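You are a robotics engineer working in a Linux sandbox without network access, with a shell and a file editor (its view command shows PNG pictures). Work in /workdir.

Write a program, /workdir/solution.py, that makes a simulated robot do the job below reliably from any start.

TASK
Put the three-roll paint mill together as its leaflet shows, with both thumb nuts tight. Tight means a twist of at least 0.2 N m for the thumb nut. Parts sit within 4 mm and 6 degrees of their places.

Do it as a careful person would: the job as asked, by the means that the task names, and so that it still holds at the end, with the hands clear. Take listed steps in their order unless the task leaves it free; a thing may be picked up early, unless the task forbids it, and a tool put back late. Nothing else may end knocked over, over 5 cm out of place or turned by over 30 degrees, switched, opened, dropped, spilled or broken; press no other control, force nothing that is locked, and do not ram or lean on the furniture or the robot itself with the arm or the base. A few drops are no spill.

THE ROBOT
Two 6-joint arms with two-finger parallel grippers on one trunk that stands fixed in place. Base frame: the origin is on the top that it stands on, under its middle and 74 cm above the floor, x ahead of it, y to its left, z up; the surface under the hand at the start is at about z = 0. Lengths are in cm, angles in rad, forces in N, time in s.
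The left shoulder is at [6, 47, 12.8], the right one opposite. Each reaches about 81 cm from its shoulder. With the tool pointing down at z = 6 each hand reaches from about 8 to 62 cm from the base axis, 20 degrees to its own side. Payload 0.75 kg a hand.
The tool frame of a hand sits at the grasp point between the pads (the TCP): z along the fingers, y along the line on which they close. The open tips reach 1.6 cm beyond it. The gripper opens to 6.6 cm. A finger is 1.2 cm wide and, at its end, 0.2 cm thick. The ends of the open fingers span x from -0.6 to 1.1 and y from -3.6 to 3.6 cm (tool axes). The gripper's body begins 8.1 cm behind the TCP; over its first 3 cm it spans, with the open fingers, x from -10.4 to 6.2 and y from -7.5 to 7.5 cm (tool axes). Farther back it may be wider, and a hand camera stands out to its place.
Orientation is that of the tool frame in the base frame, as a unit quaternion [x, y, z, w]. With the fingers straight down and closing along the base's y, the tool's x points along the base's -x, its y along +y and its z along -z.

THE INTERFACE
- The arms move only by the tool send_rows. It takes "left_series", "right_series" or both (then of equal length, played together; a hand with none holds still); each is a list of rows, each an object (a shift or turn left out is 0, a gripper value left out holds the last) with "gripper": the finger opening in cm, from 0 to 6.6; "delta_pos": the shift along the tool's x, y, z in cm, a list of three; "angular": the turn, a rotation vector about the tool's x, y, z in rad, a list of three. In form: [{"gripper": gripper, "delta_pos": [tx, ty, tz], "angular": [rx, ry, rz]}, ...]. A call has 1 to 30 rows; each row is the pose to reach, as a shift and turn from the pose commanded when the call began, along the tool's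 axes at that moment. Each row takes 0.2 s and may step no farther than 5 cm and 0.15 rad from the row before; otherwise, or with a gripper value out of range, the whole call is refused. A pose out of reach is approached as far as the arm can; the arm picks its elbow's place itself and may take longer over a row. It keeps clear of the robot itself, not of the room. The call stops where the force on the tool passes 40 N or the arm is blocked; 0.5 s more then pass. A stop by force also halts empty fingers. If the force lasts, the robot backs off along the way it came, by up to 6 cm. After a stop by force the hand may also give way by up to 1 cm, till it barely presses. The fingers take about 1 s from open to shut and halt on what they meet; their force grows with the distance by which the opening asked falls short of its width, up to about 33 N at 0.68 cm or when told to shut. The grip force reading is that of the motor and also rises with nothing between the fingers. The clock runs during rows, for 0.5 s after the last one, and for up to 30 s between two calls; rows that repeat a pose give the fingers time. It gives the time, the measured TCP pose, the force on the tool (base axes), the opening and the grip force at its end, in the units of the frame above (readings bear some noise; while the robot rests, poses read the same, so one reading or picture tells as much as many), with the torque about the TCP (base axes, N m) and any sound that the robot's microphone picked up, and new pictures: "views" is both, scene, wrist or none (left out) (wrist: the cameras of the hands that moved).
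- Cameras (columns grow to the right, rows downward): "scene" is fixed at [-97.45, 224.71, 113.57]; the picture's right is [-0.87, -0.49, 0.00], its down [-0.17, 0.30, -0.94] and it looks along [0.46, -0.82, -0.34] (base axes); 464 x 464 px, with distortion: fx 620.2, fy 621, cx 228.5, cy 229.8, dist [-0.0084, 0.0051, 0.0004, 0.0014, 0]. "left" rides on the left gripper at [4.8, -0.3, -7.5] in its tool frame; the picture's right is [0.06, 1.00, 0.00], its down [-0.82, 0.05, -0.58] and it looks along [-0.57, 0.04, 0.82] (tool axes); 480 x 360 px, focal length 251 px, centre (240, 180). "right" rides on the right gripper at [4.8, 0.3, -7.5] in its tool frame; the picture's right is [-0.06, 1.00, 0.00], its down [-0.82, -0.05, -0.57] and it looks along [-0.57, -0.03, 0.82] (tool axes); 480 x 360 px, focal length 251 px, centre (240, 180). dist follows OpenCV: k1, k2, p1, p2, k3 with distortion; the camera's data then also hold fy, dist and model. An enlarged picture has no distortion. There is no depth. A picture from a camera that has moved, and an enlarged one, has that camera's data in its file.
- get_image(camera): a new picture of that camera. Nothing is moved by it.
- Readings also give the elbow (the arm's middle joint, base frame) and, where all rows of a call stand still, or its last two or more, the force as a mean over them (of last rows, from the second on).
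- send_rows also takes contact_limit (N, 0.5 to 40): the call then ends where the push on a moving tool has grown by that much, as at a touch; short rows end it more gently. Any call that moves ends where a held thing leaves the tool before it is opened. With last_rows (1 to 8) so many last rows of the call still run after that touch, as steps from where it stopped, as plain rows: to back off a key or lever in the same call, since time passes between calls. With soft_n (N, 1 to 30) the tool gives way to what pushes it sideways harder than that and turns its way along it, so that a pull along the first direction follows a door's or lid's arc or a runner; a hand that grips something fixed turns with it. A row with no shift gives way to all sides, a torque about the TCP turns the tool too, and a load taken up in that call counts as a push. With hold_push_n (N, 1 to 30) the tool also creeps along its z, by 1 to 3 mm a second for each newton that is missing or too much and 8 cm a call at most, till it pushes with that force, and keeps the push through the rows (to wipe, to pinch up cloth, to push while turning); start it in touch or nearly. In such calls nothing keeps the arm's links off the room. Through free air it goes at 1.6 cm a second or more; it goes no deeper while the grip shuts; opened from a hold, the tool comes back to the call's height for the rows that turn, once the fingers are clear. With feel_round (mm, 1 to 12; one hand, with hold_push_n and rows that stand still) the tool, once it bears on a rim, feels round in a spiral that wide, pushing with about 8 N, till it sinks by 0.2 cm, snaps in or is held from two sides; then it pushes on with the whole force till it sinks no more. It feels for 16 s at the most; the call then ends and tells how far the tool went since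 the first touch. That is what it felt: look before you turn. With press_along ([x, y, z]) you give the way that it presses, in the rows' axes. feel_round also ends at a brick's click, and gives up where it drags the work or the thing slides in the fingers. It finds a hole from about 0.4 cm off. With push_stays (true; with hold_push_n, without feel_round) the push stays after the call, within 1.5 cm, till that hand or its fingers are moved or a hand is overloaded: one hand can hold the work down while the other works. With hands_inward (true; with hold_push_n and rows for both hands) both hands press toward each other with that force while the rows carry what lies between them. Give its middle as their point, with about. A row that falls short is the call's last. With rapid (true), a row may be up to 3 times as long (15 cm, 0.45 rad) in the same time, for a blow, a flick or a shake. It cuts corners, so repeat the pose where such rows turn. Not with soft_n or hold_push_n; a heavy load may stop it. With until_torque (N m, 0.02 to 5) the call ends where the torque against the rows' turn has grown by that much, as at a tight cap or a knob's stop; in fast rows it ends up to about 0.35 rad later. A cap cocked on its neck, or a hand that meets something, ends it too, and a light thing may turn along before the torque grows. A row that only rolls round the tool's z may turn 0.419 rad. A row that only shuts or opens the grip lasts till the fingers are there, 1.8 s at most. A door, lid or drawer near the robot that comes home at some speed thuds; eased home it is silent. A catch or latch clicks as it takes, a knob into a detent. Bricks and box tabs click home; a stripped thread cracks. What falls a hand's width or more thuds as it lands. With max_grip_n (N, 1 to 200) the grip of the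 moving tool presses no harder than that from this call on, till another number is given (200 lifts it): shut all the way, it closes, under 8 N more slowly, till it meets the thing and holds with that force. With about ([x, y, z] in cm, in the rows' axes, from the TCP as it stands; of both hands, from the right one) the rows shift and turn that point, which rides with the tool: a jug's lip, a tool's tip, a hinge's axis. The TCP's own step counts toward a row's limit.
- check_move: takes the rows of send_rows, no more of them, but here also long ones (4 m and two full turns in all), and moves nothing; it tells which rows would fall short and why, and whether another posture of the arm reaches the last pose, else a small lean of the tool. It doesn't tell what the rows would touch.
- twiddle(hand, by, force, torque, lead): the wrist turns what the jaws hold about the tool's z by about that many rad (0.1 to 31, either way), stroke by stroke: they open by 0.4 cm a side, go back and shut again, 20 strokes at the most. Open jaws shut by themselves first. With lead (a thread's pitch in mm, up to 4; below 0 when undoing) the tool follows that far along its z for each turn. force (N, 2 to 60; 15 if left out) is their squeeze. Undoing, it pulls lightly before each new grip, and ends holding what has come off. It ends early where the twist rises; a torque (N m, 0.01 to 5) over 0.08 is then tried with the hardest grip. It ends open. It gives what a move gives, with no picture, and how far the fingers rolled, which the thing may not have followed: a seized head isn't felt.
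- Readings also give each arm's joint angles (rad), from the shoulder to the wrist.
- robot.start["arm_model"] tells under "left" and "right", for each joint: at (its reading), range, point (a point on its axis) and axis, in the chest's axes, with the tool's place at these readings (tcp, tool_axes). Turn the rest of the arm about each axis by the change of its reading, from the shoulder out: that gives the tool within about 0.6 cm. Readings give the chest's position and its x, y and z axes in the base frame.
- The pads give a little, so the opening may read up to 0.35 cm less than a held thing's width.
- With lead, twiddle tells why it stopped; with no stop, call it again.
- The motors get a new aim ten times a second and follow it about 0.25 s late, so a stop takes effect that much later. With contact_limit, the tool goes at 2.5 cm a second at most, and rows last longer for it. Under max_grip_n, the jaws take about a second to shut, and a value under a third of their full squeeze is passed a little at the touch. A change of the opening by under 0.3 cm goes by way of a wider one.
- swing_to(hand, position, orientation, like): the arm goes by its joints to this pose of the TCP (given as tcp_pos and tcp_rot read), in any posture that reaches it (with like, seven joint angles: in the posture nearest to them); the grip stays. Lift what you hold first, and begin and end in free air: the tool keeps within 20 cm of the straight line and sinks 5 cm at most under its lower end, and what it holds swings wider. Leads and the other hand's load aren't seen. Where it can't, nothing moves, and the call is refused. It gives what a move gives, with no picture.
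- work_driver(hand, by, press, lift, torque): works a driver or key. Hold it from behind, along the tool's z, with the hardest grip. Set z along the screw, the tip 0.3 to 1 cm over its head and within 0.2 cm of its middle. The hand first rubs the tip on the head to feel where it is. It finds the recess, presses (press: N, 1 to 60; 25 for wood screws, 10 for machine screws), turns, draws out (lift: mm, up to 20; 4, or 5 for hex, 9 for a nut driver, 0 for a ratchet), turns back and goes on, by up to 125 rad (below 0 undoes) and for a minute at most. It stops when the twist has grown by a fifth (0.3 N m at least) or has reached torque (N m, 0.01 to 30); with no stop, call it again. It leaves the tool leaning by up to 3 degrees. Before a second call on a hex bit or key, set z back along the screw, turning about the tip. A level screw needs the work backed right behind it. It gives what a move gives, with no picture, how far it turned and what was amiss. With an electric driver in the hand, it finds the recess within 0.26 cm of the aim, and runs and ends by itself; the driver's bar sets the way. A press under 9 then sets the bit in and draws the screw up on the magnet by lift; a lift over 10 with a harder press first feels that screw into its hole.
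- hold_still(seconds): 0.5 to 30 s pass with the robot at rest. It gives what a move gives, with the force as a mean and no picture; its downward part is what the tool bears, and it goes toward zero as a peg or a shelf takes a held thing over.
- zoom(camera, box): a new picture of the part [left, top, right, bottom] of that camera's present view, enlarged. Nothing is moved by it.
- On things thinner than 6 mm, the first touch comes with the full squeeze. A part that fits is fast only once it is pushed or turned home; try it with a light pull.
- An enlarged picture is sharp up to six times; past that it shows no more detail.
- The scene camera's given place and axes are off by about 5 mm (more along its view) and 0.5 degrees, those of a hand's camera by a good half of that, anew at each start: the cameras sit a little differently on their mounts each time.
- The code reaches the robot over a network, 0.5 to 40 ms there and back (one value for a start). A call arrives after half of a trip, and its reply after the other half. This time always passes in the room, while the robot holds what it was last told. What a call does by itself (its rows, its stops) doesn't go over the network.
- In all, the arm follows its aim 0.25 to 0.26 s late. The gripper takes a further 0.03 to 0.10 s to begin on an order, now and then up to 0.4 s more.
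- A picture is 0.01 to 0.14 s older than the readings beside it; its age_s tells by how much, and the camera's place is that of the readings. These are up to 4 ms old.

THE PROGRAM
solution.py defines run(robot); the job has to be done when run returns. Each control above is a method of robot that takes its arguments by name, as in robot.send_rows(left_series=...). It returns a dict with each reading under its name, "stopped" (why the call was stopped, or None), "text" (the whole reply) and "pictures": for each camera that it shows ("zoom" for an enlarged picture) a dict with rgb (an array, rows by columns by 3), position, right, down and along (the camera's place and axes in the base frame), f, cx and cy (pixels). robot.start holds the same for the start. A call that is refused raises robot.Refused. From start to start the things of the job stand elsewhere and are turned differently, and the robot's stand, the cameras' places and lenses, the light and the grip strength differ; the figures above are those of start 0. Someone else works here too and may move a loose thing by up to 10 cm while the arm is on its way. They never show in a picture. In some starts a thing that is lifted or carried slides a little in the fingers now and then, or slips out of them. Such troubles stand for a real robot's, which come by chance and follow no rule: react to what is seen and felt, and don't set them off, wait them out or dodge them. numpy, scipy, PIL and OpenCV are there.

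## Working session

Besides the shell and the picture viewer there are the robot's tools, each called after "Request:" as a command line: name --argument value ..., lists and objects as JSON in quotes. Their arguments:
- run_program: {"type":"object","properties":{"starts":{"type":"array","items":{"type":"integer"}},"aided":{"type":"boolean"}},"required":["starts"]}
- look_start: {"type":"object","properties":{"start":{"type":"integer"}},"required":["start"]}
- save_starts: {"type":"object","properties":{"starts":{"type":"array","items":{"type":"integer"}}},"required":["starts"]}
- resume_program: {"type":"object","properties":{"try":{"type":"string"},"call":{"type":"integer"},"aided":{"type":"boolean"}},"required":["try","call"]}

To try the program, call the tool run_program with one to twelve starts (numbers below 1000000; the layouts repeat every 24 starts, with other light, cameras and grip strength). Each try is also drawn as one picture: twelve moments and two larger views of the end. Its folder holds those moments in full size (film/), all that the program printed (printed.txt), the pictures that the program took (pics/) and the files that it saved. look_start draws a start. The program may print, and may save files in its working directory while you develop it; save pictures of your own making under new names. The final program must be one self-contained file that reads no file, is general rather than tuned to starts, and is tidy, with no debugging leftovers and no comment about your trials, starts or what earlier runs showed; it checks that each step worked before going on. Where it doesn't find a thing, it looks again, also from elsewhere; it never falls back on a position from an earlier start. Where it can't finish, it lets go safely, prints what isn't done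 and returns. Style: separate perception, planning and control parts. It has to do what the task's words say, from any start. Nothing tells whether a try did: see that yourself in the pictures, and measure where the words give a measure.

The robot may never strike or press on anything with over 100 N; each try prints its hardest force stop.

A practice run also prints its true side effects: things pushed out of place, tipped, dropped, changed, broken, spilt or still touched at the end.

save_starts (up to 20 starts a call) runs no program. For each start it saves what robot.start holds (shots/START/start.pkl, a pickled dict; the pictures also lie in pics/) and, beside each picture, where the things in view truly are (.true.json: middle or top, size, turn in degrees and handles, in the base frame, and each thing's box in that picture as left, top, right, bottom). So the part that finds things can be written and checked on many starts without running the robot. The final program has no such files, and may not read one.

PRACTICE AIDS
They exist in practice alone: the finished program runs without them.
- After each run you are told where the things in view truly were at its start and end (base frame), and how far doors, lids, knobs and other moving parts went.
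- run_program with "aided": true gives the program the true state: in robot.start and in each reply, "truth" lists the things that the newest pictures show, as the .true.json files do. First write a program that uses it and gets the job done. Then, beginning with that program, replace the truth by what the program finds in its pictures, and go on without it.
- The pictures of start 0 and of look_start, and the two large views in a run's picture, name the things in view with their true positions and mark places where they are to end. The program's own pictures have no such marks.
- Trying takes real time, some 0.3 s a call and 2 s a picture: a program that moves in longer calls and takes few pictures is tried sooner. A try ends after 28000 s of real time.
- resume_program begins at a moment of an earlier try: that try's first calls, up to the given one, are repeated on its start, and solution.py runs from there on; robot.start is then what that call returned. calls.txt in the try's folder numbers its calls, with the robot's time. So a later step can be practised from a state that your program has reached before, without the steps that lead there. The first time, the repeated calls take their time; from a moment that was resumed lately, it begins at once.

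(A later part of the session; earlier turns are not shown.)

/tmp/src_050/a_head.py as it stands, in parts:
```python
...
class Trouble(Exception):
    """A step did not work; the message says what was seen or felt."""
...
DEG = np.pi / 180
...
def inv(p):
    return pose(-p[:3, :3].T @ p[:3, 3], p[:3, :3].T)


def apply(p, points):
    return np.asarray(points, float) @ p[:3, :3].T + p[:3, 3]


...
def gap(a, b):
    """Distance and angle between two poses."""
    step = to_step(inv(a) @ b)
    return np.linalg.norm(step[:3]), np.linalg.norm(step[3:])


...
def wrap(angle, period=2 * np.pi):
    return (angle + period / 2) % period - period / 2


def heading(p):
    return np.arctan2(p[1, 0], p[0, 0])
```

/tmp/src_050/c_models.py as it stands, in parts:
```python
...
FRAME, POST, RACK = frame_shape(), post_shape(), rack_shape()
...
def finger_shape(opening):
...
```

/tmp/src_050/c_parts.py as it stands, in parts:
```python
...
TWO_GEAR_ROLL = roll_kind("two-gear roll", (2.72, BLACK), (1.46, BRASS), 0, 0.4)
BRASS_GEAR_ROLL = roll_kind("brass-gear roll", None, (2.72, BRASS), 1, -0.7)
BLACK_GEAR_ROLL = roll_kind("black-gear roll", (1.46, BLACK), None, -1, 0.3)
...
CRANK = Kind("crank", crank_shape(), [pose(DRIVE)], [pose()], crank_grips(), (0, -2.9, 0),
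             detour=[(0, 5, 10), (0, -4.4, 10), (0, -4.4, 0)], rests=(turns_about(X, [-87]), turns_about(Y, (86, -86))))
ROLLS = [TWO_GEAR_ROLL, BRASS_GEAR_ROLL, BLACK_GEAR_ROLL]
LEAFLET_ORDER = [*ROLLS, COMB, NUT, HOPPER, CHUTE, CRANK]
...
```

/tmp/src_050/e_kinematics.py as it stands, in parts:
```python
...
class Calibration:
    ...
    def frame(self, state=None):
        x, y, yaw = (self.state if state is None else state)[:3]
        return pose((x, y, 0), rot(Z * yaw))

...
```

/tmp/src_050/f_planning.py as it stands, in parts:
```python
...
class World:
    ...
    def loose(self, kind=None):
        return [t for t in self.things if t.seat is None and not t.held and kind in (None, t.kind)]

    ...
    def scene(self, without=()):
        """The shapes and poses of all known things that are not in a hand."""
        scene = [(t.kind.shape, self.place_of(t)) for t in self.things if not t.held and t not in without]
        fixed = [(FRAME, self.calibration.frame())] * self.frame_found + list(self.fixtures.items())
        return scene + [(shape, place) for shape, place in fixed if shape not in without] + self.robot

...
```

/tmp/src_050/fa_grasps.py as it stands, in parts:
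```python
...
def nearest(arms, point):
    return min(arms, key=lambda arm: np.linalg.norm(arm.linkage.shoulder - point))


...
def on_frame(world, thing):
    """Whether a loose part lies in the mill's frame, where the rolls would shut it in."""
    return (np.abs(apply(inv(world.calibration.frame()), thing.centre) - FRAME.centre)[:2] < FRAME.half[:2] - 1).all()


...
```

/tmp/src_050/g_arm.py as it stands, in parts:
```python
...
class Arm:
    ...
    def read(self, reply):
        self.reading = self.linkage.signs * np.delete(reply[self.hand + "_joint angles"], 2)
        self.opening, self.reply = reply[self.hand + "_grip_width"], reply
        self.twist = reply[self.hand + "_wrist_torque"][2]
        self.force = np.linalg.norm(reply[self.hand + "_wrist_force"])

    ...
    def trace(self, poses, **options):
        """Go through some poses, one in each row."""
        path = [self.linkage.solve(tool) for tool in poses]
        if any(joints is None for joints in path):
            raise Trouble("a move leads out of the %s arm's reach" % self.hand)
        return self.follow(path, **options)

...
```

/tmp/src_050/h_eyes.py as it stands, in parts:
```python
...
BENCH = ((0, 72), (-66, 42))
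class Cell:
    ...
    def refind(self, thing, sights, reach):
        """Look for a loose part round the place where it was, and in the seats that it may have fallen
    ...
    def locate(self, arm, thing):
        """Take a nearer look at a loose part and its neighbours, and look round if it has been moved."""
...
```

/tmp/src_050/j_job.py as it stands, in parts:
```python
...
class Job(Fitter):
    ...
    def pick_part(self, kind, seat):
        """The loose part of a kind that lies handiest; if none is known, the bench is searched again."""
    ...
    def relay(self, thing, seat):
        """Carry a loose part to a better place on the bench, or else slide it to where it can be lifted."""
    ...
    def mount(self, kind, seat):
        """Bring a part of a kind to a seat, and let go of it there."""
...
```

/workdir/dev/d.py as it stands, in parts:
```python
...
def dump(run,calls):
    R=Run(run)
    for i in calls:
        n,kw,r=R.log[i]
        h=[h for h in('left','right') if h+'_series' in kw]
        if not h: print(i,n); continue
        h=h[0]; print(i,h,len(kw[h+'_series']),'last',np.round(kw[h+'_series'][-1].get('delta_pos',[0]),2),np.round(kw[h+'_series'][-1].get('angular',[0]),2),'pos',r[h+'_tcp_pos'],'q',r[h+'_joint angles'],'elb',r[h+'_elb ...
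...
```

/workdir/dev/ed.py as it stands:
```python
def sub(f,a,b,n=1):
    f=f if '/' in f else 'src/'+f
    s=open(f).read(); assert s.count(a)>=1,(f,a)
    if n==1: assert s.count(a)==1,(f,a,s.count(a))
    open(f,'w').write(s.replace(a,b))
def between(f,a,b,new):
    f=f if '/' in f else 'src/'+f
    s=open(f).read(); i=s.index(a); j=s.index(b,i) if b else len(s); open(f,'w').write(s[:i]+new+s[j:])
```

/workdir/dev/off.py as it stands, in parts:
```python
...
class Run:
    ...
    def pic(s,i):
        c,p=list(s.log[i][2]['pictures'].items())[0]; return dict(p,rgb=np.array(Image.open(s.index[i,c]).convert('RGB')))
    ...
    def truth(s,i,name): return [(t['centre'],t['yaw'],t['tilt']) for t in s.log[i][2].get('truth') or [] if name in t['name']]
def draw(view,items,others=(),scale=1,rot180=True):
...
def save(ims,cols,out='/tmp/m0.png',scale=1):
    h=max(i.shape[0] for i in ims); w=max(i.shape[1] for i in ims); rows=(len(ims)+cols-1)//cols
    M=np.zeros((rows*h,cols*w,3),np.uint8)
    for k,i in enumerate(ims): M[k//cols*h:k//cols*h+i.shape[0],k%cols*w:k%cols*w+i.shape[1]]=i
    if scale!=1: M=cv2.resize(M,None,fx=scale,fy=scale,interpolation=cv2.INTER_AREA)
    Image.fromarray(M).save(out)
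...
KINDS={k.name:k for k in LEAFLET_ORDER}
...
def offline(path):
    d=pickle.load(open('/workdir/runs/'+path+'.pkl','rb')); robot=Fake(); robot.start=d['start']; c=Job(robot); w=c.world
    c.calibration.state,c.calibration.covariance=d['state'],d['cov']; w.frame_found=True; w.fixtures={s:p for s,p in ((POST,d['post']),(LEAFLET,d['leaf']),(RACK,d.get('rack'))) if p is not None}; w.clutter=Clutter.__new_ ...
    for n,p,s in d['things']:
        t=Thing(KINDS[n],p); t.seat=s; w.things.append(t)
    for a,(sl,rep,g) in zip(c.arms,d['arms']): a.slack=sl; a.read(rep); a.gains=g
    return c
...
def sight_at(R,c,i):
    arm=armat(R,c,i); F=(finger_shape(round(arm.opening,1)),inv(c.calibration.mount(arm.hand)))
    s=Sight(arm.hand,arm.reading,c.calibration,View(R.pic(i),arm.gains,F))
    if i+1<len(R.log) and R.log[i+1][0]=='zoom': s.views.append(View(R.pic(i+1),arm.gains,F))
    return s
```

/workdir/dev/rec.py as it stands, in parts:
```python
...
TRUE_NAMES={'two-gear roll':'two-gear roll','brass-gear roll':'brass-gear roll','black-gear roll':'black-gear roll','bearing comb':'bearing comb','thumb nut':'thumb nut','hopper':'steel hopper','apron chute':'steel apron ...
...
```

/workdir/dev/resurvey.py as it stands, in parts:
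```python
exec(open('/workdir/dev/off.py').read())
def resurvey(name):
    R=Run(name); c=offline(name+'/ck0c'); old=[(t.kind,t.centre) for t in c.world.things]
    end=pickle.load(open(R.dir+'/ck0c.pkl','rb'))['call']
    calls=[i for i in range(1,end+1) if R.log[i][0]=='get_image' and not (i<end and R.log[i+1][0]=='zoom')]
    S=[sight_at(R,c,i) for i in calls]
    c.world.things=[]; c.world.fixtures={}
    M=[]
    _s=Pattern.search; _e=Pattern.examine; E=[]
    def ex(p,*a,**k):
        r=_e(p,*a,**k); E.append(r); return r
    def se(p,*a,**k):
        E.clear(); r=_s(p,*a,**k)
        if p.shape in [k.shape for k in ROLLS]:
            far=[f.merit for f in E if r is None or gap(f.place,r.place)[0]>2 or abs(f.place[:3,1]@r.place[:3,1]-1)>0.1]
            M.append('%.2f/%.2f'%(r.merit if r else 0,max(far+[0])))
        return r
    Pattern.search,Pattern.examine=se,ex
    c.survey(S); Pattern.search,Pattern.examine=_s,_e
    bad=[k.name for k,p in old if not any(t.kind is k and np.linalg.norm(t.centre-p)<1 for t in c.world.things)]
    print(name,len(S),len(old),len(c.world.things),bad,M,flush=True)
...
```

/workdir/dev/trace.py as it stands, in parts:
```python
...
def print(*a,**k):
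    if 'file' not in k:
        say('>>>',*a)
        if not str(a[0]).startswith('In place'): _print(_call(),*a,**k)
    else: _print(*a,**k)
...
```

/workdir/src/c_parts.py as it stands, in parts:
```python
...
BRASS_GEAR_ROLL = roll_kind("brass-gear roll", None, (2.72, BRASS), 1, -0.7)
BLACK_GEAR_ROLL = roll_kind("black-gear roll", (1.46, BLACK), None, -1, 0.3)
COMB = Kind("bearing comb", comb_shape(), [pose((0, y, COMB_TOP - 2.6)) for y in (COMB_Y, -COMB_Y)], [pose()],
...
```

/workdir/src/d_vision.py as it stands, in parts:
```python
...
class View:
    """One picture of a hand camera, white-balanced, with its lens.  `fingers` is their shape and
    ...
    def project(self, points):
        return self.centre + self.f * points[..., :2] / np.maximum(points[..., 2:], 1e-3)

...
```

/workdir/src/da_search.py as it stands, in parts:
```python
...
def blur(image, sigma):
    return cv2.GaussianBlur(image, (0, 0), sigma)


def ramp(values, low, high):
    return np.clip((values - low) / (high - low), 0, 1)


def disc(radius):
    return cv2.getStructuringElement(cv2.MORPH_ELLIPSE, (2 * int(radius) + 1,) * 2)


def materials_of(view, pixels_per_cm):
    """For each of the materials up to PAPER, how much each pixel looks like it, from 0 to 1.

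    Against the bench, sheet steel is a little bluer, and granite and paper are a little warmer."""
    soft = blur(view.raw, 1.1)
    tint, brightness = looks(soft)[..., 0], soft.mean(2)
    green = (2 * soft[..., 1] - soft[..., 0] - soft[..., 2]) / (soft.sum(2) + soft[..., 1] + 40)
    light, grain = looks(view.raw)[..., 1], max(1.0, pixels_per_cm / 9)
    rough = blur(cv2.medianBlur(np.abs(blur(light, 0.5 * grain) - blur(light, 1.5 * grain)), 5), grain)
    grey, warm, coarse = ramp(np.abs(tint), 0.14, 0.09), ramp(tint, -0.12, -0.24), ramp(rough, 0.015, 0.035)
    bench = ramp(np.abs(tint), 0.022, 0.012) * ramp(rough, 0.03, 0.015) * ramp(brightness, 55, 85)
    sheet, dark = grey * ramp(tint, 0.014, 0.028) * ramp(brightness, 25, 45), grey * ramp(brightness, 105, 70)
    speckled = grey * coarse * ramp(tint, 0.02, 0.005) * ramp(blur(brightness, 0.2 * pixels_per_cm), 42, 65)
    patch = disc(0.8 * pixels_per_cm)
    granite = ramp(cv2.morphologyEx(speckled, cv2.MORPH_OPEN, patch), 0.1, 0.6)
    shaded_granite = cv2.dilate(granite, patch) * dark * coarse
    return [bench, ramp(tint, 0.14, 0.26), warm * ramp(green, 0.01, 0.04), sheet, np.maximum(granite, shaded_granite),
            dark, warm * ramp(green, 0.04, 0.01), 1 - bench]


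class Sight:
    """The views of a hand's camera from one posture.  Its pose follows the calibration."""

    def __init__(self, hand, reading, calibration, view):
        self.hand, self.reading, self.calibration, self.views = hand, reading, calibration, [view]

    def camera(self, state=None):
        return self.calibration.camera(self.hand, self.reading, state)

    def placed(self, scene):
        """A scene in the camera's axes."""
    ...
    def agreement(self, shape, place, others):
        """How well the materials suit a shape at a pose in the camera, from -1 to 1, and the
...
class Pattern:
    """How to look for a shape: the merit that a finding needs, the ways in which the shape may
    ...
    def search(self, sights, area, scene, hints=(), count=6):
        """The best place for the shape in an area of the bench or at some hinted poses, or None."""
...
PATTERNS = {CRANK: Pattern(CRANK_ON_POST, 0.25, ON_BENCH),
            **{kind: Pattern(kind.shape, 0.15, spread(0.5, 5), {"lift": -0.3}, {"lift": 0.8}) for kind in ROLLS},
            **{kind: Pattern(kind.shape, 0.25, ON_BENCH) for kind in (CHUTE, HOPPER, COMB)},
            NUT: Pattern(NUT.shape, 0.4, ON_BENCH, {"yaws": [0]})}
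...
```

```bash
cd /workdir; cat > /tmp/a.py <<'E'
exec(open('/workdir/dev/off.py').read())
ims=[]
for name in ('045_start18','042_start11'):
    R=Run(name); c=offline(name+'/ck0c'); w=c.world; kind=BLACK_GEAR_ROLL
    end=pickle.load(open(R.dir+'/ck0c.pkl','rb'))['call']
    calls=[i for i in range(1,end+1) if R.log[i][0]=='get_image' and not (i<end and R.log[i+1][0]=='zoom')]
    S=[sight_at(R,c,i) for i in calls]
    th=[t for t in w.things if t.kind is kind][0]
    print(name,'old',th.centre,round(heading(th.place)/DEG),[R.truth(i,'black-gear') for i in calls if R.truth(i,'black-gear')][0])
    w.things=[t for t in w.things if t.kind in (CRANK,TWO_GEAR_ROLL,BRASS_GEAR_ROLL)]
    _seek=seek_shape; L=[]
    def sk(shape,guess,doubt,views,others):
        f=_seek(shape,guess,doubt,views,others); s=[s for s in S if s.views is views][0]
        L.append('%d s%.2f a%.2f'%(calls[S.index(s)],f.score,s.agreement(shape,f.place,others)[0]))
        im=draw(views[0],[(shape,f.place)],others,scale=2,rot180=False); p=(views[0].project(f.place[:3,3])*2).astype(int).clip((120,100),(960-120,720-100))
        IM.append(im[p[1]-100:p[1]+100,p[0]-120:p[0]+120][::-1,::-1])
        return f
    seek_shape=sk; IM=[]
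    _e=Pattern.examine; C=[]
    def ex(p,*a,**k):
        L.clear(); IM.clear(); r=_e(p,*a,**k); print('cand',round(r.merit,2),apply(r.place,kind.shape.centre),round(heading(r.place)/DEG),L); C.append((r.merit,heading(r.place),list(IM))); return r
    Pattern.examine=ex
    r=PATTERNS[kind].search(S,BENCH,w.scene([th])); Pattern.examine=_e; seek_shape=_seek
    C.sort(key=lambda c:-c[0]); ims+=C[0][2]+[c for c in C if abs(wrap(c[1]-C[0][1]))>1][0][2]
save(ims,6)
E
python3 /tmp/a.py
```

```text
045_start18 old [43.94  6.79  2.02] -95 [([44.3, 6.3, 2.0], 174.0, 0)]
cand 0.47 [43.66  6.96  1.73] -97 ['25 s0.54 a0.96', '45 s0.57 a0.86', '23 s0.51 a0.79']
cand 0.46 [44.55  6.81  1.76] 84 ['25 s0.55 a0.84', '45 s0.62 a0.65', '23 s0.56 a0.91']
cand 0.49 [43.02  7.23  2.62] -96 ['25 s0.50 a1.00', '45 s0.59 a0.82', '23 s0.52 a0.91']
cand 0.44 [43.83  6.74  2.62] 86 ['25 s0.48 a0.90', '23 s0.55 a0.92', '27 s0.45 a0.83']
cand 0.0 [48.74  5.7   1.37] -102 ['43 s0.42 a-0.22', '25 s0.47 a-0.18', '23 s0.49 a-0.18']
cand 0.07 [39.5   7.14  1.71] 84 ['23 s0.39 a0.24', '45 s0.39 a0.27', '33 s0.35 a-0.13']
cand 0.45 [43.11  7.18  2.46] -96 ['25 s0.50 a1.00', '23 s0.51 a0.78', '45 s0.54 a0.80']
042_start11 old [42.57  4.12  2.09] -85 [([42.9, 4.4, 2.0], -174.0, 0)]
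cand 0.5 [42.61  4.1   1.75] -83 ['21 s0.61 a1.00', '31 s0.63 a0.88', '25 s0.54 a0.55']
cand 0.37 [43.51  4.2   1.84] 98 ['21 s0.58 a0.68', '31 s0.55 a0.71', '25 s0.51 a0.65']
cand 0.5 [41.61  4.32  2.92] -86 ['21 s0.53 a1.00', '31 s0.59 a0.96', '25 s0.50 a0.79']
cand 0.0 [58.07 37.17  2.18] -146 ['39 s0.26 a-0.55', '4 s0.28 a-0.53', '6 s0.26 a-0.76']
cand 0.01 [60.15 37.38  1.72] -147 ['39 s0.24 a0.10', '4 s0.31 a-0.52', '6 s0.35 a-0.74']
cand 0.31 [43.04  4.3   2.78] 93 ['21 s0.60 a0.60', '31 s0.51 a0.40', '25 s0.50 a0.71']
cand 0.07 [38.59  3.96  1.95] 93 ['43 s0.41 a0.13', '4 s0.30 a0.07', '21 s0.43 a0.33']
cand 0.54 [41.91  4.18  2.71] -85 ['21 s0.53 a1.00', '31 s0.62 a1.00', '25 s0.52 a0.91']
```

View /tmp/m0.png

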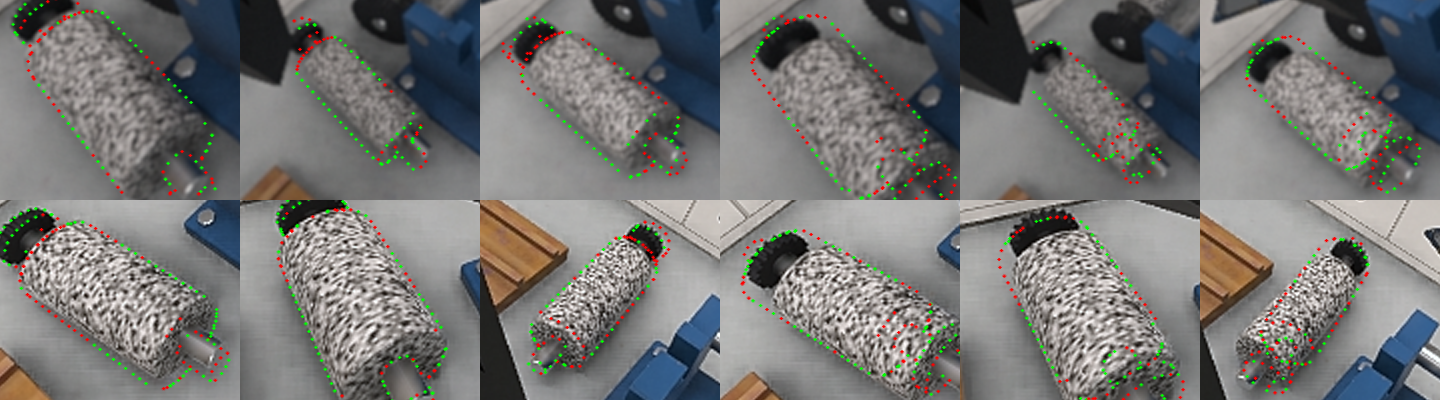

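```bash
cd /workdir; python3 - <<'E'
exec(open('dev/ed.py').read())
between('da_search.py',"    grey, warm, coarse","\n\nclass Sight","""    grey, warm, coarse = ramp(np.abs(tint), 0.14, 0.09), ramp(tint, -0.12, -0.24), ramp(rough, 0.015, 0.035)
    bench = ramp(np.abs(tint), 0.022, 0.012) * ramp(rough, 0.03, 0.015) * ramp(brightness, 55, 85)
    blue, bluish = ramp(tint, 0.14, 0.26), grey * ramp(tint, 0.014, 0.028) * ramp(brightness, 25, 45)
    speckled = grey * coarse * ramp(tint, 0.02, 0.005) * ramp(blur(brightness, 0.2 * pixels_per_cm), 42, 65)
    patch = disc(0.8 * pixels_per_cm)
    granite = ramp(cv2.morphologyEx(speckled, cv2.MORPH_OPEN, patch), 0.1, 0.6)
    mirroring = np.minimum(cv2.dilate(granite, patch), cv2.dilate(blue, patch)) * grey * coarse
    return [bench, blue, warm * ramp(green, 0.01, 0.04), bluish, np.maximum(granite, mirroring),
            grey * ramp(brightness, 105, 70) * (1 - granite), warm * ramp(green, 0.04, 0.01), 1 - bench]
""")
sub('da_search.py',"""granite and paper are a little warmer.\"\"\"""","""granite and paper are a little warmer,
    except where granite mirrors the blue frame.\"\"\"""")
E
cat > dev/rerefind.py <<'E'
exec(open('/workdir/dev/off.py').read())
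import re
def rerefind(name,kinds):
    R=Run(name); ck=None; out=[]; seen=set()
    for line in open(R.dir+'/trace.txt'):
        m=re.match(r'(\d+) CHECKPOINT (\d+)',line)
        if m: ck=m.group(2)+('c' if ck is None else ''); continue
        m=re.match(r'(\d+)   refind (.*?) (True|False)',line)
        if not m or KINDS[m.group(2)] not in kinds or (ck,m.group(2)) in seen: continue
        seen.add((ck,m.group(2)))
        c=offline(name+'/ck'+ck); n=int(m.group(1)); kind=KINDS[m.group(2)]
        S=[sight_at(R,c,i) for i in [i for i in range(n-12,n+1) if R.log[i][0]=='get_image'][-2:]]
        if not c.world.loose(kind): continue
        p=np.array(eval('['+','.join(re.search(r'\] \[(.*?)\]',line).group(1).split())+']'))
        th=min(c.world.loose(kind),key=lambda t:np.linalg.norm(t.centre-p)); E=[]; _e=Pattern.examine
        def ex(p,*a,**k):
            r=_e(p,*a,**k); E.append(r); return r
        Pattern.examine=ex; ok=c.refind(th,S,16); Pattern.examine=_e
        best=max(E); far=[f.merit for f in E if gap(f.place,best.place)[0]>2 or abs(f.place[:3,1]@best.place[:3,1]-1)>0.1]
        out.append('%s %.2f/%.2f%s'%(kind.name[:3],best.merit,max(far+[0]),'' if np.linalg.norm(th.centre-p)<1 else ' MOVED'))
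    print(name,out,flush=True)
for n in sys.argv[1:]: rerefind(n,ROLLS)
E
A="050_start51 050_start68 050_start58 050_start62 041_start15 041_start10 045_start27 045_start17 045_start18 045_start19 048_start26"; B="041_start4 041_start5 042_start11 042_start6 042_start7 042_start8 044_start12 044_start13 044_start14 048_start30 048_start33 048_start38"
(python3 dev/rerefind.py $A; python3 dev/resurvey.py $A) > /tmp/r1.txt 2>&1 &
(python3 dev/rerefind.py $B; python3 dev/resurvey.py $B) > /tmp/r2.txt 2>&1; wait; cat /tmp/r1.txt /tmp/r2.txt | sort -s -k2,2r | tr -d "'"
```

```text
050_start62 [two 0.57/0.01, bra 0.67/0.26, bla 0.68/0.37]
045_start17 [two 0.64/0.05, bra 0.53/0.16, bla 0.70/0.47]
045_start18 [two 0.58/0.08, bra 0.53/0.16, bla 0.64/0.42]
045_start19 [two 0.54/0.04, bra 0.55/0.19, bla 0.66/0.43]
048_start26 [two 0.66/0.10, bra 0.68/0.20, bla 0.62/0.31]
041_start4 [two 0.59/0.06, bra 0.57/0.19, bla 0.50/0.12]
041_start5 [two 0.56/0.05, bra 0.60/0.18, bla 0.66/0.30]
042_start11 [two 0.67/0.07, bra 0.58/0.20, bla 0.67/0.32]
042_start6 [two 0.51/0.03, bra 0.54/0.20, bla 0.56/0.36]
042_start7 [two 0.55/0.04]
042_start8 [two 0.57/0.05, bra 0.56/0.20, bla 0.67/0.34]
044_start12 [two 0.65/0.05, bra 0.56/0.17, bla 0.72/0.37]
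044_start13 [two 0.57/0.05, bra 0.65/0.08, bla 0.64/0.23]
044_start14 [two 0.61/0.05, bra 0.64/0.37, bla 0.67/0.35]
048_start30 [two 0.55/0.02, bra 0.54/0.19, bla 0.61/0.35]
048_start33 [two 0.54/0.06, bra 0.59/0.22]
048_start38 [two 0.59/0.05, bra 0.66/0.24, bla 0.62/0.36]
050_start51 [bla 0.26/0.12, two 0.57/0.03, bra 0.68/0.13]
050_start68 [bla 0.35/0.16, two 0.54/0.04, bra 0.61/0.23]
050_start58 [bla 0.35/0.22, two 0.66/0.05, bra 0.64/0.16, bla 0.57/0.35]
041_start15 [bla 0.37/0.19, two 0.54/0.04, bra 0.62/0.18, bla 0.71/0.39]
041_start10 [bla 0.37/0.22, two 0.65/0.04, bra 0.65/0.13, bla 0.73/0.49]
045_start27 [bla 0.31/0.17]
050_start51 27 10 10 [] [0.50/0.21, 0.62/0.14, 0.35/0.24]
050_start68 27 10 10 [] [0.49/0.15, 0.41/0.16, 0.41/0.25]
050_start58 27 10 10 [] [0.35/0.22, 0.68/0.17, 0.44/0.22]
050_start62 27 10 10 [] [0.55/0.28, 0.65/0.26, 0.49/0.36]
041_start15 27 10 10 [] [0.67/0.22, 0.54/0.18, 0.56/0.31]
041_start10 27 10 10 [] [0.47/0.22, 0.69/0.18, 0.36/0.34]
045_start27 27 10 10 [] [0.67/0.24, 0.67/0.21, 0.45/0.28]
045_start17 27 10 10 [] [0.53/0.18, 0.54/0.16, 0.59/0.44]
045_start18 27 10 10 [black-gear roll] [0.39/0.13, 0.52/0.09, 0.49/0.33]
045_start19 27 10 10 [] [0.46/0.23, 0.68/0.20, 0.45/0.19]
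048_start26 27 10 10 [] [0.66/0.40, 0.64/0.30, 0.64/0.49]
041_start4 27 10 10 [] [0.69/0.10, 0.57/0.22, 0.50/0.13]
041_start5 27 10 10 [] [0.69/0.19, 0.64/0.18, 0.62/0.37]
042_start11 27 10 10 [] [0.57/0.16, 0.73/0.09, 0.49/0.28]
042_start6 27 10 10 [] [0.50/0.24, 0.59/0.24, 0.56/0.46]
042_start7 27 10 10 [] [0.71/0.26, 0.59/0.26, 0.59/0.36]
042_start8 27 10 10 [] [0.69/0.26, 0.59/0.28, 0.70/0.41]
044_start12 27 10 10 [] [0.65/0.25, 0.57/0.29, 0.70/0.35]
044_start13 27 10 10 [] [0.63/0.17, 0.57/0.22, 0.62/0.38]
044_start14 27 10 10 [] [0.51/0.26, 0.62/0.26, 0.53/0.29]
048_start30 27 10 10 [] [0.59/0.24, 0.65/0.24, 0.62/0.45]
048_start33 27 10 10 [] [0.60/0.19, 0.55/0.26, 0.61/0.44]
048_start38 27 10 10 [] [0.57/0.30, 0.54/0.28, 0.51/0.34]
```

```bash
cd /workdir; python3 - <<'E'
exec(open('dev/ed.py').read())
between('j_job.py',"    def clear_frame(self):","    def mount(","""    def take_out(self, thing):
        \"\"\"Move a loose part till a look shows that it is out of the frame.\"\"\"
        for _ in range(4):
            self.locate(nearest(self.arms, thing.centre), thing)
            if not on_frame(self.world, thing):
                return
            self.relay(thing, thing.kind.seats[0])
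        raise Trouble("the %s does not come out of the frame" % thing.kind.name)

    def clear_frame(self):
        \"\"\"Find all rolls, and take out what lies in the frame before they shut it in.\"\"\"
        for kind in ROLLS:
            self.pick_part(kind, kind.seats[0])
        for thing in self.world.loose():
            if on_frame(self.world, thing) or thing.handled and thing.kind in ROLLS:
                self.take_out(thing)

""")
E
sed -n 1,32p runs/050_start58/trace.txt | cut -c1-220; sed -n 40,55p src/ia_nuts.py; for r in 041_start10 041_start15 047_start27; do echo $r; awk '/CHECKPOINT 0/{n++} n==1' runs/$r/trace.txt | cut -c1-200; done
```

```text
67 SURVEY 3 [('crank', [33.0, -33.0, 5.0]), ('two-g', [42.0, 26.0, 2.0]), ('brass', [20.0, 14.0, 2.0]), ('black', [34.0, -2.0, 3.0]), ('apron', [63.0, -39.0, 1.0]), ('hoppe', [41.0, -21.0, 2.0]), ('beari', [33.0, -48.0, 
67 CHECKPOINT 0 call 67
73   refind black-gear roll True [0.19] [33.93 -2.33  3.23] y11 up [-0. -0.  1.] moved 0.1 true [34.8, -2.4, 3.2] y12 t0
73 TAKE black-gear roll right slant 0 at [-1.2   7.13 -0.4 ] open 1.69 cost 2.5 out [[-1.5, -0.3, 0.3], [-1.5, -0.3, 13.0]]
79    measure s0.35 n512 d[ 0.11  0.09 -0.24] [ 1.7 -0.  -0.3] a-0.23 [33.83 -2.24  2.98] y11 true [31.8, -2.8, 3.2] y12 t6
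82    measure s0.34 n462 d[ 0.04 -0.06  0.11] [-3.2 -0.   1.3] a-0.20 [33.88 -2.18  3.09] y12 true [31.8, -2.8, 3.2] y12 t6
87     unsettled 0.15 [0.11 0.14 0.76] [ 1.11  0.45  1.49 -0.04  1.16  2.48]
87 >>> Trouble: the fingers met something on their way to the black-gear roll
100   refind black-gear roll True [0.19] [30.94 -2.69  3.37] y11 up [0. 0. 1.] moved 3.0 true [31.8, -2.8, 3.2] y11 t6
100 TAKE black-gear roll right slant 0 at [-1.2   7.13 -0.4 ] open 1.69 cost 1.8 out [[0.0, 0.0, 14.0]]
105    measure s0.56 n507 d[-0.13 -0.15 -0.28] [-1.2 -0.  -0.1] a0.55 [31.11 -2.79  3.09] y11 true [31.8, -2.8, 3.2] y11 t6
108    measure s0.53 n477 d[-0.01 -0.07  0.1 ] [-0.4 -0.   0.1] a0.48 [31.18 -2.79  3.19] y11 true [31.8, -2.8, 3.2] y11 t6
117    held s0.76 n145 d[ 0.05 -0.02 -0.1 ] [ 1.1 -0.3 -0. ] w 0.78 [30.95 -2.88 16.23] y11 true [31.7, -3.0, 16.3] y11 t6
117  SET DOWN [  8.   -22.55   2.  ] up [0. 0. 1.] slant 1
120 >>> Trouble: the fingers read 0.0 cm, which is not the black-gear roll
126 CHECKPOINT 0 call 126
135   refind two-gear roll True [0.67] [42.13 26.3   2.34] y166 up [-0.   0.1  1. ] moved 0.1 true [43.0, 26.2, 2.3] y167 t69
135    misfit left -4.82 across 31.62 angle 103.6
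135 TAKE two-gear roll left slant 3 at [ 0.   0.4 -0.7] open 6.0 cost 0.0 out [[0.0, 0.0, 5.0]]
140    measure s0.64 n502 d[ 0.02  0.14 -0.24] [ 1.4 -0.   0.1] a0.45 [42.28 26.24  2.11] y166 true [43.0, 26.2, 2.3] y167 t69
143    measure s0.53 n450 d[0.02 0.02 0.04] [-0.3  0.  -0.1] a0.47 [42.29 26.21  2.15] y166 true [43.0, 26.2, 2.3] y167 t69
152    held s0.56 n231 d[ 0.01 -0.02 -0.1 ] [-1.2 -0.  -0.3] w 3.94 [41.99 26.44  6.36] y166 true [42.7, 26.4, 6.6] y167 t69
155    held s0.57 n223 d[-0.01  0.06  0.05] [1.3 0.  0.2] w 3.94 [32.68 -3.95 15.01] y-90 true [33.4, -4.1, 14.9] y-90 t85
155    frame True s0.76 n216 d[ 0.08 -0.06  0.17] [-0.2 -0.2 -0.1]
160    held s0.58 n200 d[0.01 0.   0.07] [ 0.1 -0.  -0. ] w 3.94 [32.4  -3.88 13.48] y-90 true [33.3, -4.1, 13.4] y-91 t85
160    frame True s0.85 n214 d[-0.03  0.05  0.02] [0.  0.  0.1]
160  SEAT short 0.0 [-1.18  0.76  0.7   0.24  1.58  0.42]
162     push [0.   0.   5.63] -> [ 0.04 -0.02  5.32] [7.6, -16.4, -0.5]
163     push [-0.02  0.01  4.77] -> [ 0.03 -0.02  4.43] [7.4, -16.5, -1.5]
164     push [-0.04  0.03  3.88] -> [0.01 0.05 3.48] [8.0, -16.1, -2.1]
165     push [-0.05 -0.    2.93] -> [-0.08 -0.06  2.71] [8.2, -14.8, -2.6]
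166     push [-0.    0.04  2.16] -> [0.04 0.02 1.93] [4.5, -10.5, -4.9]
        """Run the nut on a stud down stroke by stroke, till it bears the twist asked for."""
        arm = nearest(self.arms, self.over_stud(seat, 0)[:3, 3])
        self.park(arm.other)
        self.go(arm, plan_twist(arm.linkage, self.over_stud(seat, 5), ON_NUT, -SWING))
        self.fit_frame(arm, arm.look(), 0.3)
        start = arm.linkage.tool(plan_twist(arm.linkage, self.over_stud(seat, 0.8), ON_NUT, -SWING))
        arm.settle(shifted(start, 2.5 * Z), 0.2, opening=5.0)
        needed = itertools.chain([1.3 * TIGHT, 1.15 * TIGHT], itertools.repeat(TIGHT))  # with a margin, if it can be had
        for _ in range(14):
            arm.settle(start, 0.2, 3)
            arm.grip(0)
            try:
                if not arm.holds(NUT_WIDTH):
                    raise Trouble("the fingers read %.1f cm, which is not the thumb nut" % arm.opening)
                ended = self.stroke(arm, self.over_stud(seat, 0.6), ON_NUT, SWING - 0.2,
                                    pressing=True, until_torque=0.15)
041_start10
65 CHECKPOINT 0 call 65
71   refind black-gear roll True [0.23] [33.99 -2.3   3.25] y11 up [-0. -0.  1.] moved 0.1 true [34.8, -2.4, 3.2] y12 t0
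71 TAKE black-gear roll right slant 0 at [-1.2   7.13 -0.4 ] open 1.69 cost 2.4 out [[-1.5, -0.3, 0.3], [-1.5, -0.3, 13.0]]
76    measure s0.57 n555 d[-0.11 -0.17 -0.1 ] [ 0.4 -0.   0.2] a0.34 [34.18 -2.37  3.15] y11 true [34.8, -2.4, 3.2] y12 t0
80    measure s0.56 n481 d[-0.05 -0.    0.02] [-0.2 -0.   0.1] a0.15 [34.19 -2.41  3.17] y11 true [34.8, -2.4, 3.2] y12 t0
94    held s0.80 n174 d[ 0.14  0.   -0.03] [ 1.2 -1.1 -0.4] w 0.78 [32.3  -2.75 15.41] y11 true [33.0, -2.9, 15.5] y12 t7
94  SET DOWN [  8.   -22.55   2.  ] up [0. 0. 1.] slant 1
98    held s0.75 n172 d[-0.21 -0.06 -0.2 ] [ 0.4  1.2 -1.5] w 0.78 [  8.26 -21.84   6.85] y-91 true [9.0, -21.7, 7.1] y-91 t7
101     push [0.  0.  1.3] -> [ 0.12 -0.02  1.35] [0.2, 0.1, -1.1]
102     push [-0.07  0.01  0.8 ] -> [0.02 0.04 0.86] [0.3, 0.6, -0.5]
103     push [-0.09 -0.01  0.31] -> [0.02 0.04 0.37] [0.2, 2.2, -0.6]
104     push [-0.1  -0.04 -0.18] -> [ 0.02  0.01 -0.14] [0.2, 1.1, -0.6]
105     push [-0.11 -0.04 -0.69] -> [ 0.02  0.07 -0.4 ] [-0.1, -0.6, 8.2]
106     push [-0.12 -0.08 -0.95] -> [-0.03  0.1  -0.53] [0.1, -0.5, 11.7]
107     push [-0.11 -0.14 -1.08] -> [-0.05  0.13 -0.57] [-1.7, 0.0, 11.1]
041_start15
64 CHECKPOINT 0 call 64
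70   refind black-gear roll True [0.27] [32.61 -4.12  3.15] y-28 up [-0. -0.  1.] moved 0.1 true [32.7, -4.2, 3.2] y-29 t0
70   neighbour thumb nut False [0] [ 34.84 -17.29   0.76] y-89 up [-0.  0.  1.] moved 0.0 true [34.9, -17.4, 0.8] y93 t0
70 TAKE black-gear roll left slant 2 at [-1.2   7.13 -0.4 ] open 1.69 cost 2.2 out [[0.0, 0.0, 14.0]]
76    measure s0.63 n477 d[ 0.05 -0.16  0.11] [2.5 0.  0.3] a0.51 [32.77 -4.15  3.27] y-28 true [32.7, -4.2, 3.2] y-29 t0
81    measure s0.57 n464 d[-0.24  0.02 -0.02] [-0.1 -0.  -0. ] a-0.04 [32.64 -4.36  3.25] y-28 true [32.6, -4.4, 3.2] y-29 t6
94    held s0.81 n145 d[ 0.07  0.03 -0.14] [0.8 0.3 0.2] w 0.76 [32.53 -4.2  16.53] y-28 true [32.4, -4.3, 16.4] y-29 t7
94  SET DOWN [12.    0.55  2.  ] up [0. 0. 1.] slant 0
97    held s0.73 n146 d[-0.05 -0.06 -0.1 ] [ 1.8 -0.4 -1. ] w 0.76 [12.37 -0.32  7.03] y89 true [12.3, -0.2, 7.0] y90 t6
99     push [0.   0.   1.34] -> [-0.22 -0.03  1.21] [-0.4, 5.3, -2.4]
100     push [0.13 0.02 0.66] -> [-0.13 -0.02  0.76] [0.0, -2.8, -0.9]
101     push [0.21 0.03 0.21] -> [-0.03 -0.    0.31] [0.8, -0.5, -1.1]
102     push [ 0.23  0.03 -0.24] -> [-0.03 -0.01  0.15] [0.3, -3.4, 3.6]
103     push [ 0.25  0.04 -0.4 ] -> [-0.04 -0.05  0.13] [1.0, -3.2, 6.0]
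047_start27
67 CHECKPOINT 0 call 67
73   refind black-gear roll True [0.17] [32.75 -4.91  3.05] y166 up [-0. -0.  1.] moved 0.1 true [32.9, -5.2, 3.2] y166 t0
73   neighbour bearing comb False [0] [ 35.45 -20.36   1.84] y10 up [ 0. -0.  1.] moved 0.0 true [35.6, -20.7, 1.9] y9 t0
73   neighbour thumb nut False [0] [17.3  -7.29  0.76] y-89 up [ 0. -0.  1.] moved 0.0 true [17.6, -7.4, 0.8] y0 t0
73 TAKE black-gear roll left slant 14 at [ 0.   -5.82 -0.48] open 2.1 cost 0.8 out [[0.0, 0.0, 0.5]]
81    measure s0.28 n302 d[-0.17  0.24  0.04] [ 1.3  0.  -0.2] a0.25 NONE true [32.9, -5.2, 3.2] y166 t0
81 >>> Trouble: the black-gear roll does not show where it was
95   refind black-gear roll True [0.18] [32.78 -4.89  3.02] y166 up [-0.  0.  1.] moved 0.1 true [32.9, -5.2, 3.2] y166 t0
95   neighbour bearing comb False [0] [ 35.45 -20.36   1.84] y10 up [ 0. -0.  1.] moved 0.0 true [35.6, -20.7, 1.9] y9 t0
95   neighbour thumb nut False [0] [17.3  -7.29  0.76] y-89 up [ 0. -0.  1.] moved 0.0 true [17.6, -7.4, 0.8] y0 t0
95 TAKE black-gear roll right slant 15 at [ 0.   -5.82 -0.48] open 2.1 cost 1.0 out [[0.0, 0.0, 0.5]]
99    measure s0.35 n260 d[0.22 0.23 0.1 ] [ 2.6 -0.  -0.3] a0.26 [32.95 -5.16  3.12] y165 true [32.9, -5.2, 3.2] y166 t0
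102    measure s0.41 n273 d[-0.03  0.02 -0.05] [-0.5 -0.   0.1] a0.25 [32.98 -5.13  3.07] y165 true [32.9, -5.2, 3.2] y166 t0
110    held s0.50 n124 d[-0.01  0.07 -0.02] [-2.7 -0.   0. ] w 1.15 [32.93 -5.22  3.11] y166 true [32.9, -5.3, 3.2] y166 t1
113     unsettled 0.15 [ 0.39 -0.06  0.27] [ 1.32  0.44  1.63 -0.36  1.02 -1.66]
125   refind black-gear roll True [0.27] [30.38 -3.55  3.05] y-178 up [-0. -0.  1.] moved 0.9 true [30.6, -3.8, 3.2] y-180 t6
125   neighbour thumb nut False [0] [17.3  -7.29  0.76] y-89 up [ 0. -0.  1.] moved 0.0 true [17.6, -7.4, 0.8] y0 t0
125 TAKE black-gear roll right slant 0 at [ 1.2   7.13 -0.4 ] open 1.69 cost 2.6 out [[0.0, 0.0, 14.0]]
129    measure s0.44 n447 d[0.02 0.08 0.16] [-0.5  0.1  0.1] a0.47 [30.46 -3.58  3.21] y-178 true [30.6, -3.8, 3.2] y-180 t6
136    measure s0.33 n288 d[-0.14  0.09  0.02] [ 1.2  0.1 -1.9] a0.30 [30.54 -3.44  3.23] y179 true [30.6, -3.8, 3.2] y-180 t6
144    held s0.73 n62 d[ 0.18 -0.06 -0.15] [ 1.1 -0.1  1.8] w 0.8 [30.34 -3.65 16.78] y-178 true [30.4, -3.8, 16.5] y-178 t7
144  SET DOWN [ 12.28 -14.48   2.  ] up [0. 0. 1.] slant 1
147    held s0.84 n64 d[0.04 0.   0.12] [0.1 0.7 0.1] w 0.8 [ 12.27 -13.72   7.2 ] y-60 true [12.1, -13.8, 7.0] y-61 t6
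149     push [0.   0.   1.54] -> [0.01 0.05 1.51] [-1.0, 1.0, -1.4]
150     push [-0.01 -0.03  0.96] -> [-0.02 -0.1   0.91] [-0.7, 1.0, -0.6]
151     push [0.01 0.03 0.36] -> [-0.    0.13  0.44] [-0.5, -2.0, -1.6]
152     push [ 0.01 -0.05 -0.11] -> [ 0.01 -0.01  0.06] [-0.8, -0.4, 2.3]
153     push [ 0.   -0.04 -0.49] -> [ 0.08  0.04 -0.01] [-0.5, -3.2, 8.4]
164 >>> cpu 54
```

```bash
cd /workdir; cat runs/050_start58/printed.txt | cut -c1-300; cat > /tmp/a.py <<'E'
exec(open('/workdir/dev/off.py').read())
R=Run('050_start58')
for i in range(112,128):
    n,kw,r=R.log[i]; print(i,n,len(kw.get('right_series',[])),r.get('time'),r.get('right_tcp_pos'),r.get('right_grip_width'),r.get('right_gripper_force'),r.get('stopped'),[ (k,v) for k,v in r.items() if 'sound' in k or 'heard' in k],R.truth(i,'black-gear'))
print(R.log[120][2]['text'][-600:])
for i in range(128,len(R.log)):
    if R.truth(i,'black-gear'): print(i,R.truth(i,'black-gear')); break
E
python3 /tmp/a.py
```

```text
87 Trouble: the fingers met something on their way to the black-gear roll
120 Trouble: the fingers read 0.0 cm, which is not the black-gear roll
841 The mill is put together and both nuts are tight.
841 cpu 89
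112 send_rows 2 216.5 [25.51, -5.29, 5.97] 1.68 0.1 None [] [([31.8, -2.8, 3.2], 11.0, 6)]
113 send_rows 5 218.0 [25.57, -5.09, 4.18] 1.68 0.1 None [] [([31.8, -2.7, 3.2], 11.0, 6)]
114 send_rows 2 218.9 [25.43, -5.16, 4.04] 1.68 0.2 None [] [([31.8, -2.7, 3.2], 11.0, 6)]
115 send_rows 3 220.3 [25.45, -5.19, 4.02] 0.74 32.9 None [] [([31.8, -2.7, 3.2], 11.0, 7)]
116 send_rows 19 224.6 [25.32, -5.31, 17.25] 0.78 32.6 None [] [([31.7, -3.0, 16.3], 11.0, 6)]
117 get_image 0 None None None None None [] [([31.7, -3.0, 16.3], 11.0, 6)]
118 send_rows 20 229.9 [18.2, -7.47, 18.87] 0.78 33.1 None [] [([14.2, -2.9, 17.9], 118.0, 0)]
119 send_rows 20 234.4 [11.06, -11.07, 14.81] 0.78 33.0 None [] [([7.8, -17.0, 13.0], -138.0, 9)]
120 send_rows 11 237.1 [7.01, -14.23, 8.42] 0.0 26.1 None [] [([8.9, -20.5, 2.0], -96.0, 8)]
121 send_rows 0 237.8 [7.01, -14.21, 8.41] 0.0 26.0 stopped in row 1 (right hand): the held thing left the tool; the commanded pose is now the measured one [] [([8.9, -20.5, 2.0], -96.0, 8)]
122 send_rows 0 238.9 [7.01, -14.21, 8.4] 0.0 25.8 None [] [([8.9, -20.5, 2.0], -96.0, 8)]
123 send_rows 3 240.3 [7.01, -14.18, 8.4] 1.29 0.0 None [] [([8.9, -20.5, 2.0], -96.0, 8)]
124 send_rows 3 241.4 [7.02, -14.19, 10.78] 1.29 0.0 None [] [([8.9, -20.5, 2.0], -96.0, 8)]
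125 send_rows 3 242.6 [7.03, -14.21, 12.81] 1.29 0.0 None [] [([8.9, -20.5, 2.0], -96.0, 8)]
126 send_rows 3 244.3 [6.98, -14.13, 12.92] 6.55 0.0 None [] [([8.9, -20.5, 2.0], -96.0, 8)]
127 send_rows 20 248.9 [28.41, -23.9, 21.44] 6.55 0.0 None [] [([8.9, -20.5, 2.0], -96.0, 8)]
 6.59
left_gripper_force: 0.0
left_joint angles: [-0.061, -0.232, 0.0, 1.525, 0.087, 1.843, -0.002]
left_elbow: [4.91, 46.89, 43.42]
right_tcp_pos: [7.01, -14.23, 8.42]
right_tcp_rot: [1.0, -0.023, 0.016, -0.012]
right_wrist_force: [0.3, 0.6, 2.7]
right_wrist_torque: [-0.11, -0.06, -0.05]
right_grip_width: 0.0
right_gripper_force: 26.1
right_joint angles: [1.56, 0.002, 0.0, 2.07, -0.038, 1.045, -1.518]
right_elbow: [6.1, -41.0, 42.8]
right joints allow a turn about the tool's z of: [4.538, -1.396]
chest position: [-0.0, 0.0, 12.8]
chest axes: [[1.0, 0.0, 0.0], [0.0, 1.0, 0.0], [0.0, 0.0, 1.0]]
128 [([8.9, -20.5, 2.0], -96.0, 8)]
```

```bash
cd /workdir; cat > /tmp/a.py <<'E'
exec(open('/workdir/dev/off.py').read())
shapes={k.name:k.shape for k in LEAFLET_ORDER}; shapes.update(frame=FRAME,post=POST,rack=RACK)
D=pickle.load(open('/tmp/meas.pkl','rb')); runs={}
class C:
    def __init__(s,cam): s.cam=cam
    def camera(s,*a): return s.cam
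out=[]; import re
for name,n in D:
    if name not in runs:
        runs={name:Run(name)}; T={int(m.group(1)):float(m.group(2)) for m in (re.match(r'(\d+)    measure s([\d.]+)',l) for l in open(runs[name].dir+'/trace.txt')) if m}
    R=runs[name]; sh=shapes[n['shape']]
    try: v=View(R.pic(n['call']),n['gains'],(finger_shape(round(n['opening'],1)),inv(n['mount'])))
    except Exception as e: continue
    s=Sight('left',None,C(n['camera']),v)
    a=s.agreement(sh,n['place'],[(shapes[a],p) for a,p in n['others']])[0]
    p=apply(n['camera']@n['place'],sh.centre)
    tr=[np.linalg.norm(np.array(t['centre'])-p) for t in R.log[n['call']][2].get('truth') or [] if t['name']==TRUE_NAMES[n['shape']]]
    out.append((name,n['call'],n['shape'],T.get(n['call']+1,np.nan),a,min(tr+[99]),p[2]))
pickle.dump(out,open('/tmp/out.pkl','wb'))
for k in KINDS:
    for lab,sel in (('loose',lambda z:z<4.2 or k=='crank' and 0),('high',lambda z:z>=4.2)):
        A=np.array([o[3:5] for o in out if o[2]==k and o[5]<1.5 and sel(o[6])])
        if len(A): print(k,lab,len(A),'score',np.nanpercentile(A[:,0],[0,5,50]).round(2),'agree',np.percentile(A[:,1],[0,5,50]).round(2))
print('false ones')
for o in out:
    if o[5]>=1.5: print(o[0],o[1],o[2],'s%.2f a%.2f d%.1f z%.1f'%o[3:])
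E
python3 /tmp/a.py
```

```text
two-gear roll loose 50 score [0.53 0.57 0.64] agree [0.43 0.45 0.75]
two-gear roll high 21 score [0.43 0.46 0.66] agree [0.7  0.71 0.79]
brass-gear roll loose 48 score [0.54 0.58 0.67] agree [0.35 0.5  0.81]
brass-gear roll high 21 score [0.41 0.42 0.48] agree [0.79 0.79 0.85]
black-gear roll loose 59 score [0.53 0.56 0.66] agree [0.41 0.63 0.91]
black-gear roll high 19 score [0.5  0.5  0.57] agree [0.78 0.8  0.85]
bearing comb loose 87 score [0.63 0.83 0.92] agree [0.89 0.91 0.97]
bearing comb high 39 score [0.38 0.52 0.59] agree [0.46 0.46 0.8 ]
thumb nut loose 98 score [0.3  0.59 0.65] agree [0.95 0.97 0.99]
thumb nut high 77 score [0.56 0.59 0.65] agree [0.96 0.97 0.99]
hopper loose 51 score [0.65 0.67 0.73] agree [0.28 0.43 0.91]
hopper high 40 score [0.78 0.78 0.85] agree [0.01 0.21 0.46]
apron chute loose 54 score [0.46 0.57 0.74] agree [0.42 0.72 0.91]
apron chute high 35 score [0.54 0.57 0.65] agree [0.59 0.72 0.94]
crank loose 18 score [0.46 0.49 0.69] agree [0.61 0.63 0.78]
crank high 63 score [0.46 0.53 0.64] agree [0.63 0.74 0.89]
false ones
041_start5 399 thumb nut s0.00 a-1.00 d8.5 z0.8
044_start12 698 apron chute s0.01 a-0.80 d5.6 z1.1
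045_start18 700 hopper s0.02 a-1.00 d6.7 z1.9
048_start26 348 bearing comb s0.94 a0.97 d1.6 z1.9
048_start26 351 bearing comb s0.95 a0.96 d1.5 z1.9
048_start26 376 bearing comb s0.68 a0.86 d1.6 z0.9
048_start26 379 bearing comb s0.69 a0.89 d1.6 z0.8
048_start26 414 bearing comb s0.91 a0.98 d1.8 z1.7
048_start26 418 bearing comb s0.94 a0.99 d1.9 z1.8
048_start26 446 bearing comb s0.59 a0.90 d1.5 z0.9
048_start26 476 bearing comb s0.92 a0.95 d1.7 z1.8
048_start26 479 bearing comb s0.92 a0.96 d1.8 z1.8
048_start26 526 bearing comb s0.70 a0.92 d2.1 z0.8
048_start26 529 bearing comb s0.74 a0.93 d1.9 z0.8
048_start26 564 bearing comb s0.90 a0.95 d1.6 z1.7
048_start26 567 bearing comb s0.92 a0.98 d1.6 z1.7
048_start26 595 bearing comb s0.51 a0.52 d1.5 z1.8
048_start26 598 bearing comb s0.59 a0.64 d1.6 z1.9
048_start26 633 bearing comb s0.94 a0.99 d1.7 z1.8
048_start26 636 bearing comb s0.97 a1.00 d1.7 z1.8
048_start26 682 thumb nut s0.00 a-1.00 d6.2 z0.8
048_start26 996 hopper s0.74 a0.49 d1.6 z1.8
048_start26 1001 hopper s0.75 a0.68 d1.6 z1.8
048_start26 1095 crank s0.76 a0.82 d1.5 z5.2
048_start26 1121 crank s0.54 a0.94 d1.6 z0.9
048_start26 1125 crank s0.51 a0.85 d1.5 z0.9
048_start26 1165 crank s0.75 a0.76 d1.6 z2.0
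048_start26 1170 crank s0.71 a0.74 d1.6 z2.0
048_start33 159 two-gear roll s0.48 a0.49 d9.7 z3.5
048_start33 162 two-gear roll s0.44 a0.49 d9.7 z3.5
048_start33 208 two-gear roll s0.60 a0.32 d14.6 z7.4
048_start33 329 brass-gear roll s0.23 a0.80 d3.4 z3.9
048_start33 350 brass-gear roll s0.27 a0.80 d3.0 z4.5
048_start33 371 brass-gear roll s0.32 a0.99 d3.6 z3.9
048_start33 376 brass-gear roll s0.30 a1.00 d3.3 z4.1
048_start33 452 black-gear roll s0.29 a0.83 d5.9 z3.7
048_start33 471 black-gear roll s0.18 a-0.44 d16.1 z3.8
048_start33 1230 hopper s0.06 a-0.89 d6.2 z1.9
048_start33 1943 apron chute s0.11 a-2.09 d6.6 z4.2
048_start33 1947 apron chute s0.17 a-1.49 d6.2 z4.3
048_start33 1952 apron chute s0.19 a-2.18 d7.6 z5.5
050_start58 78 black-gear roll s0.35 a0.12 d2.1 z3.0
050_start58 81 black-gear roll s0.34 a0.42 d2.2 z3.1
```

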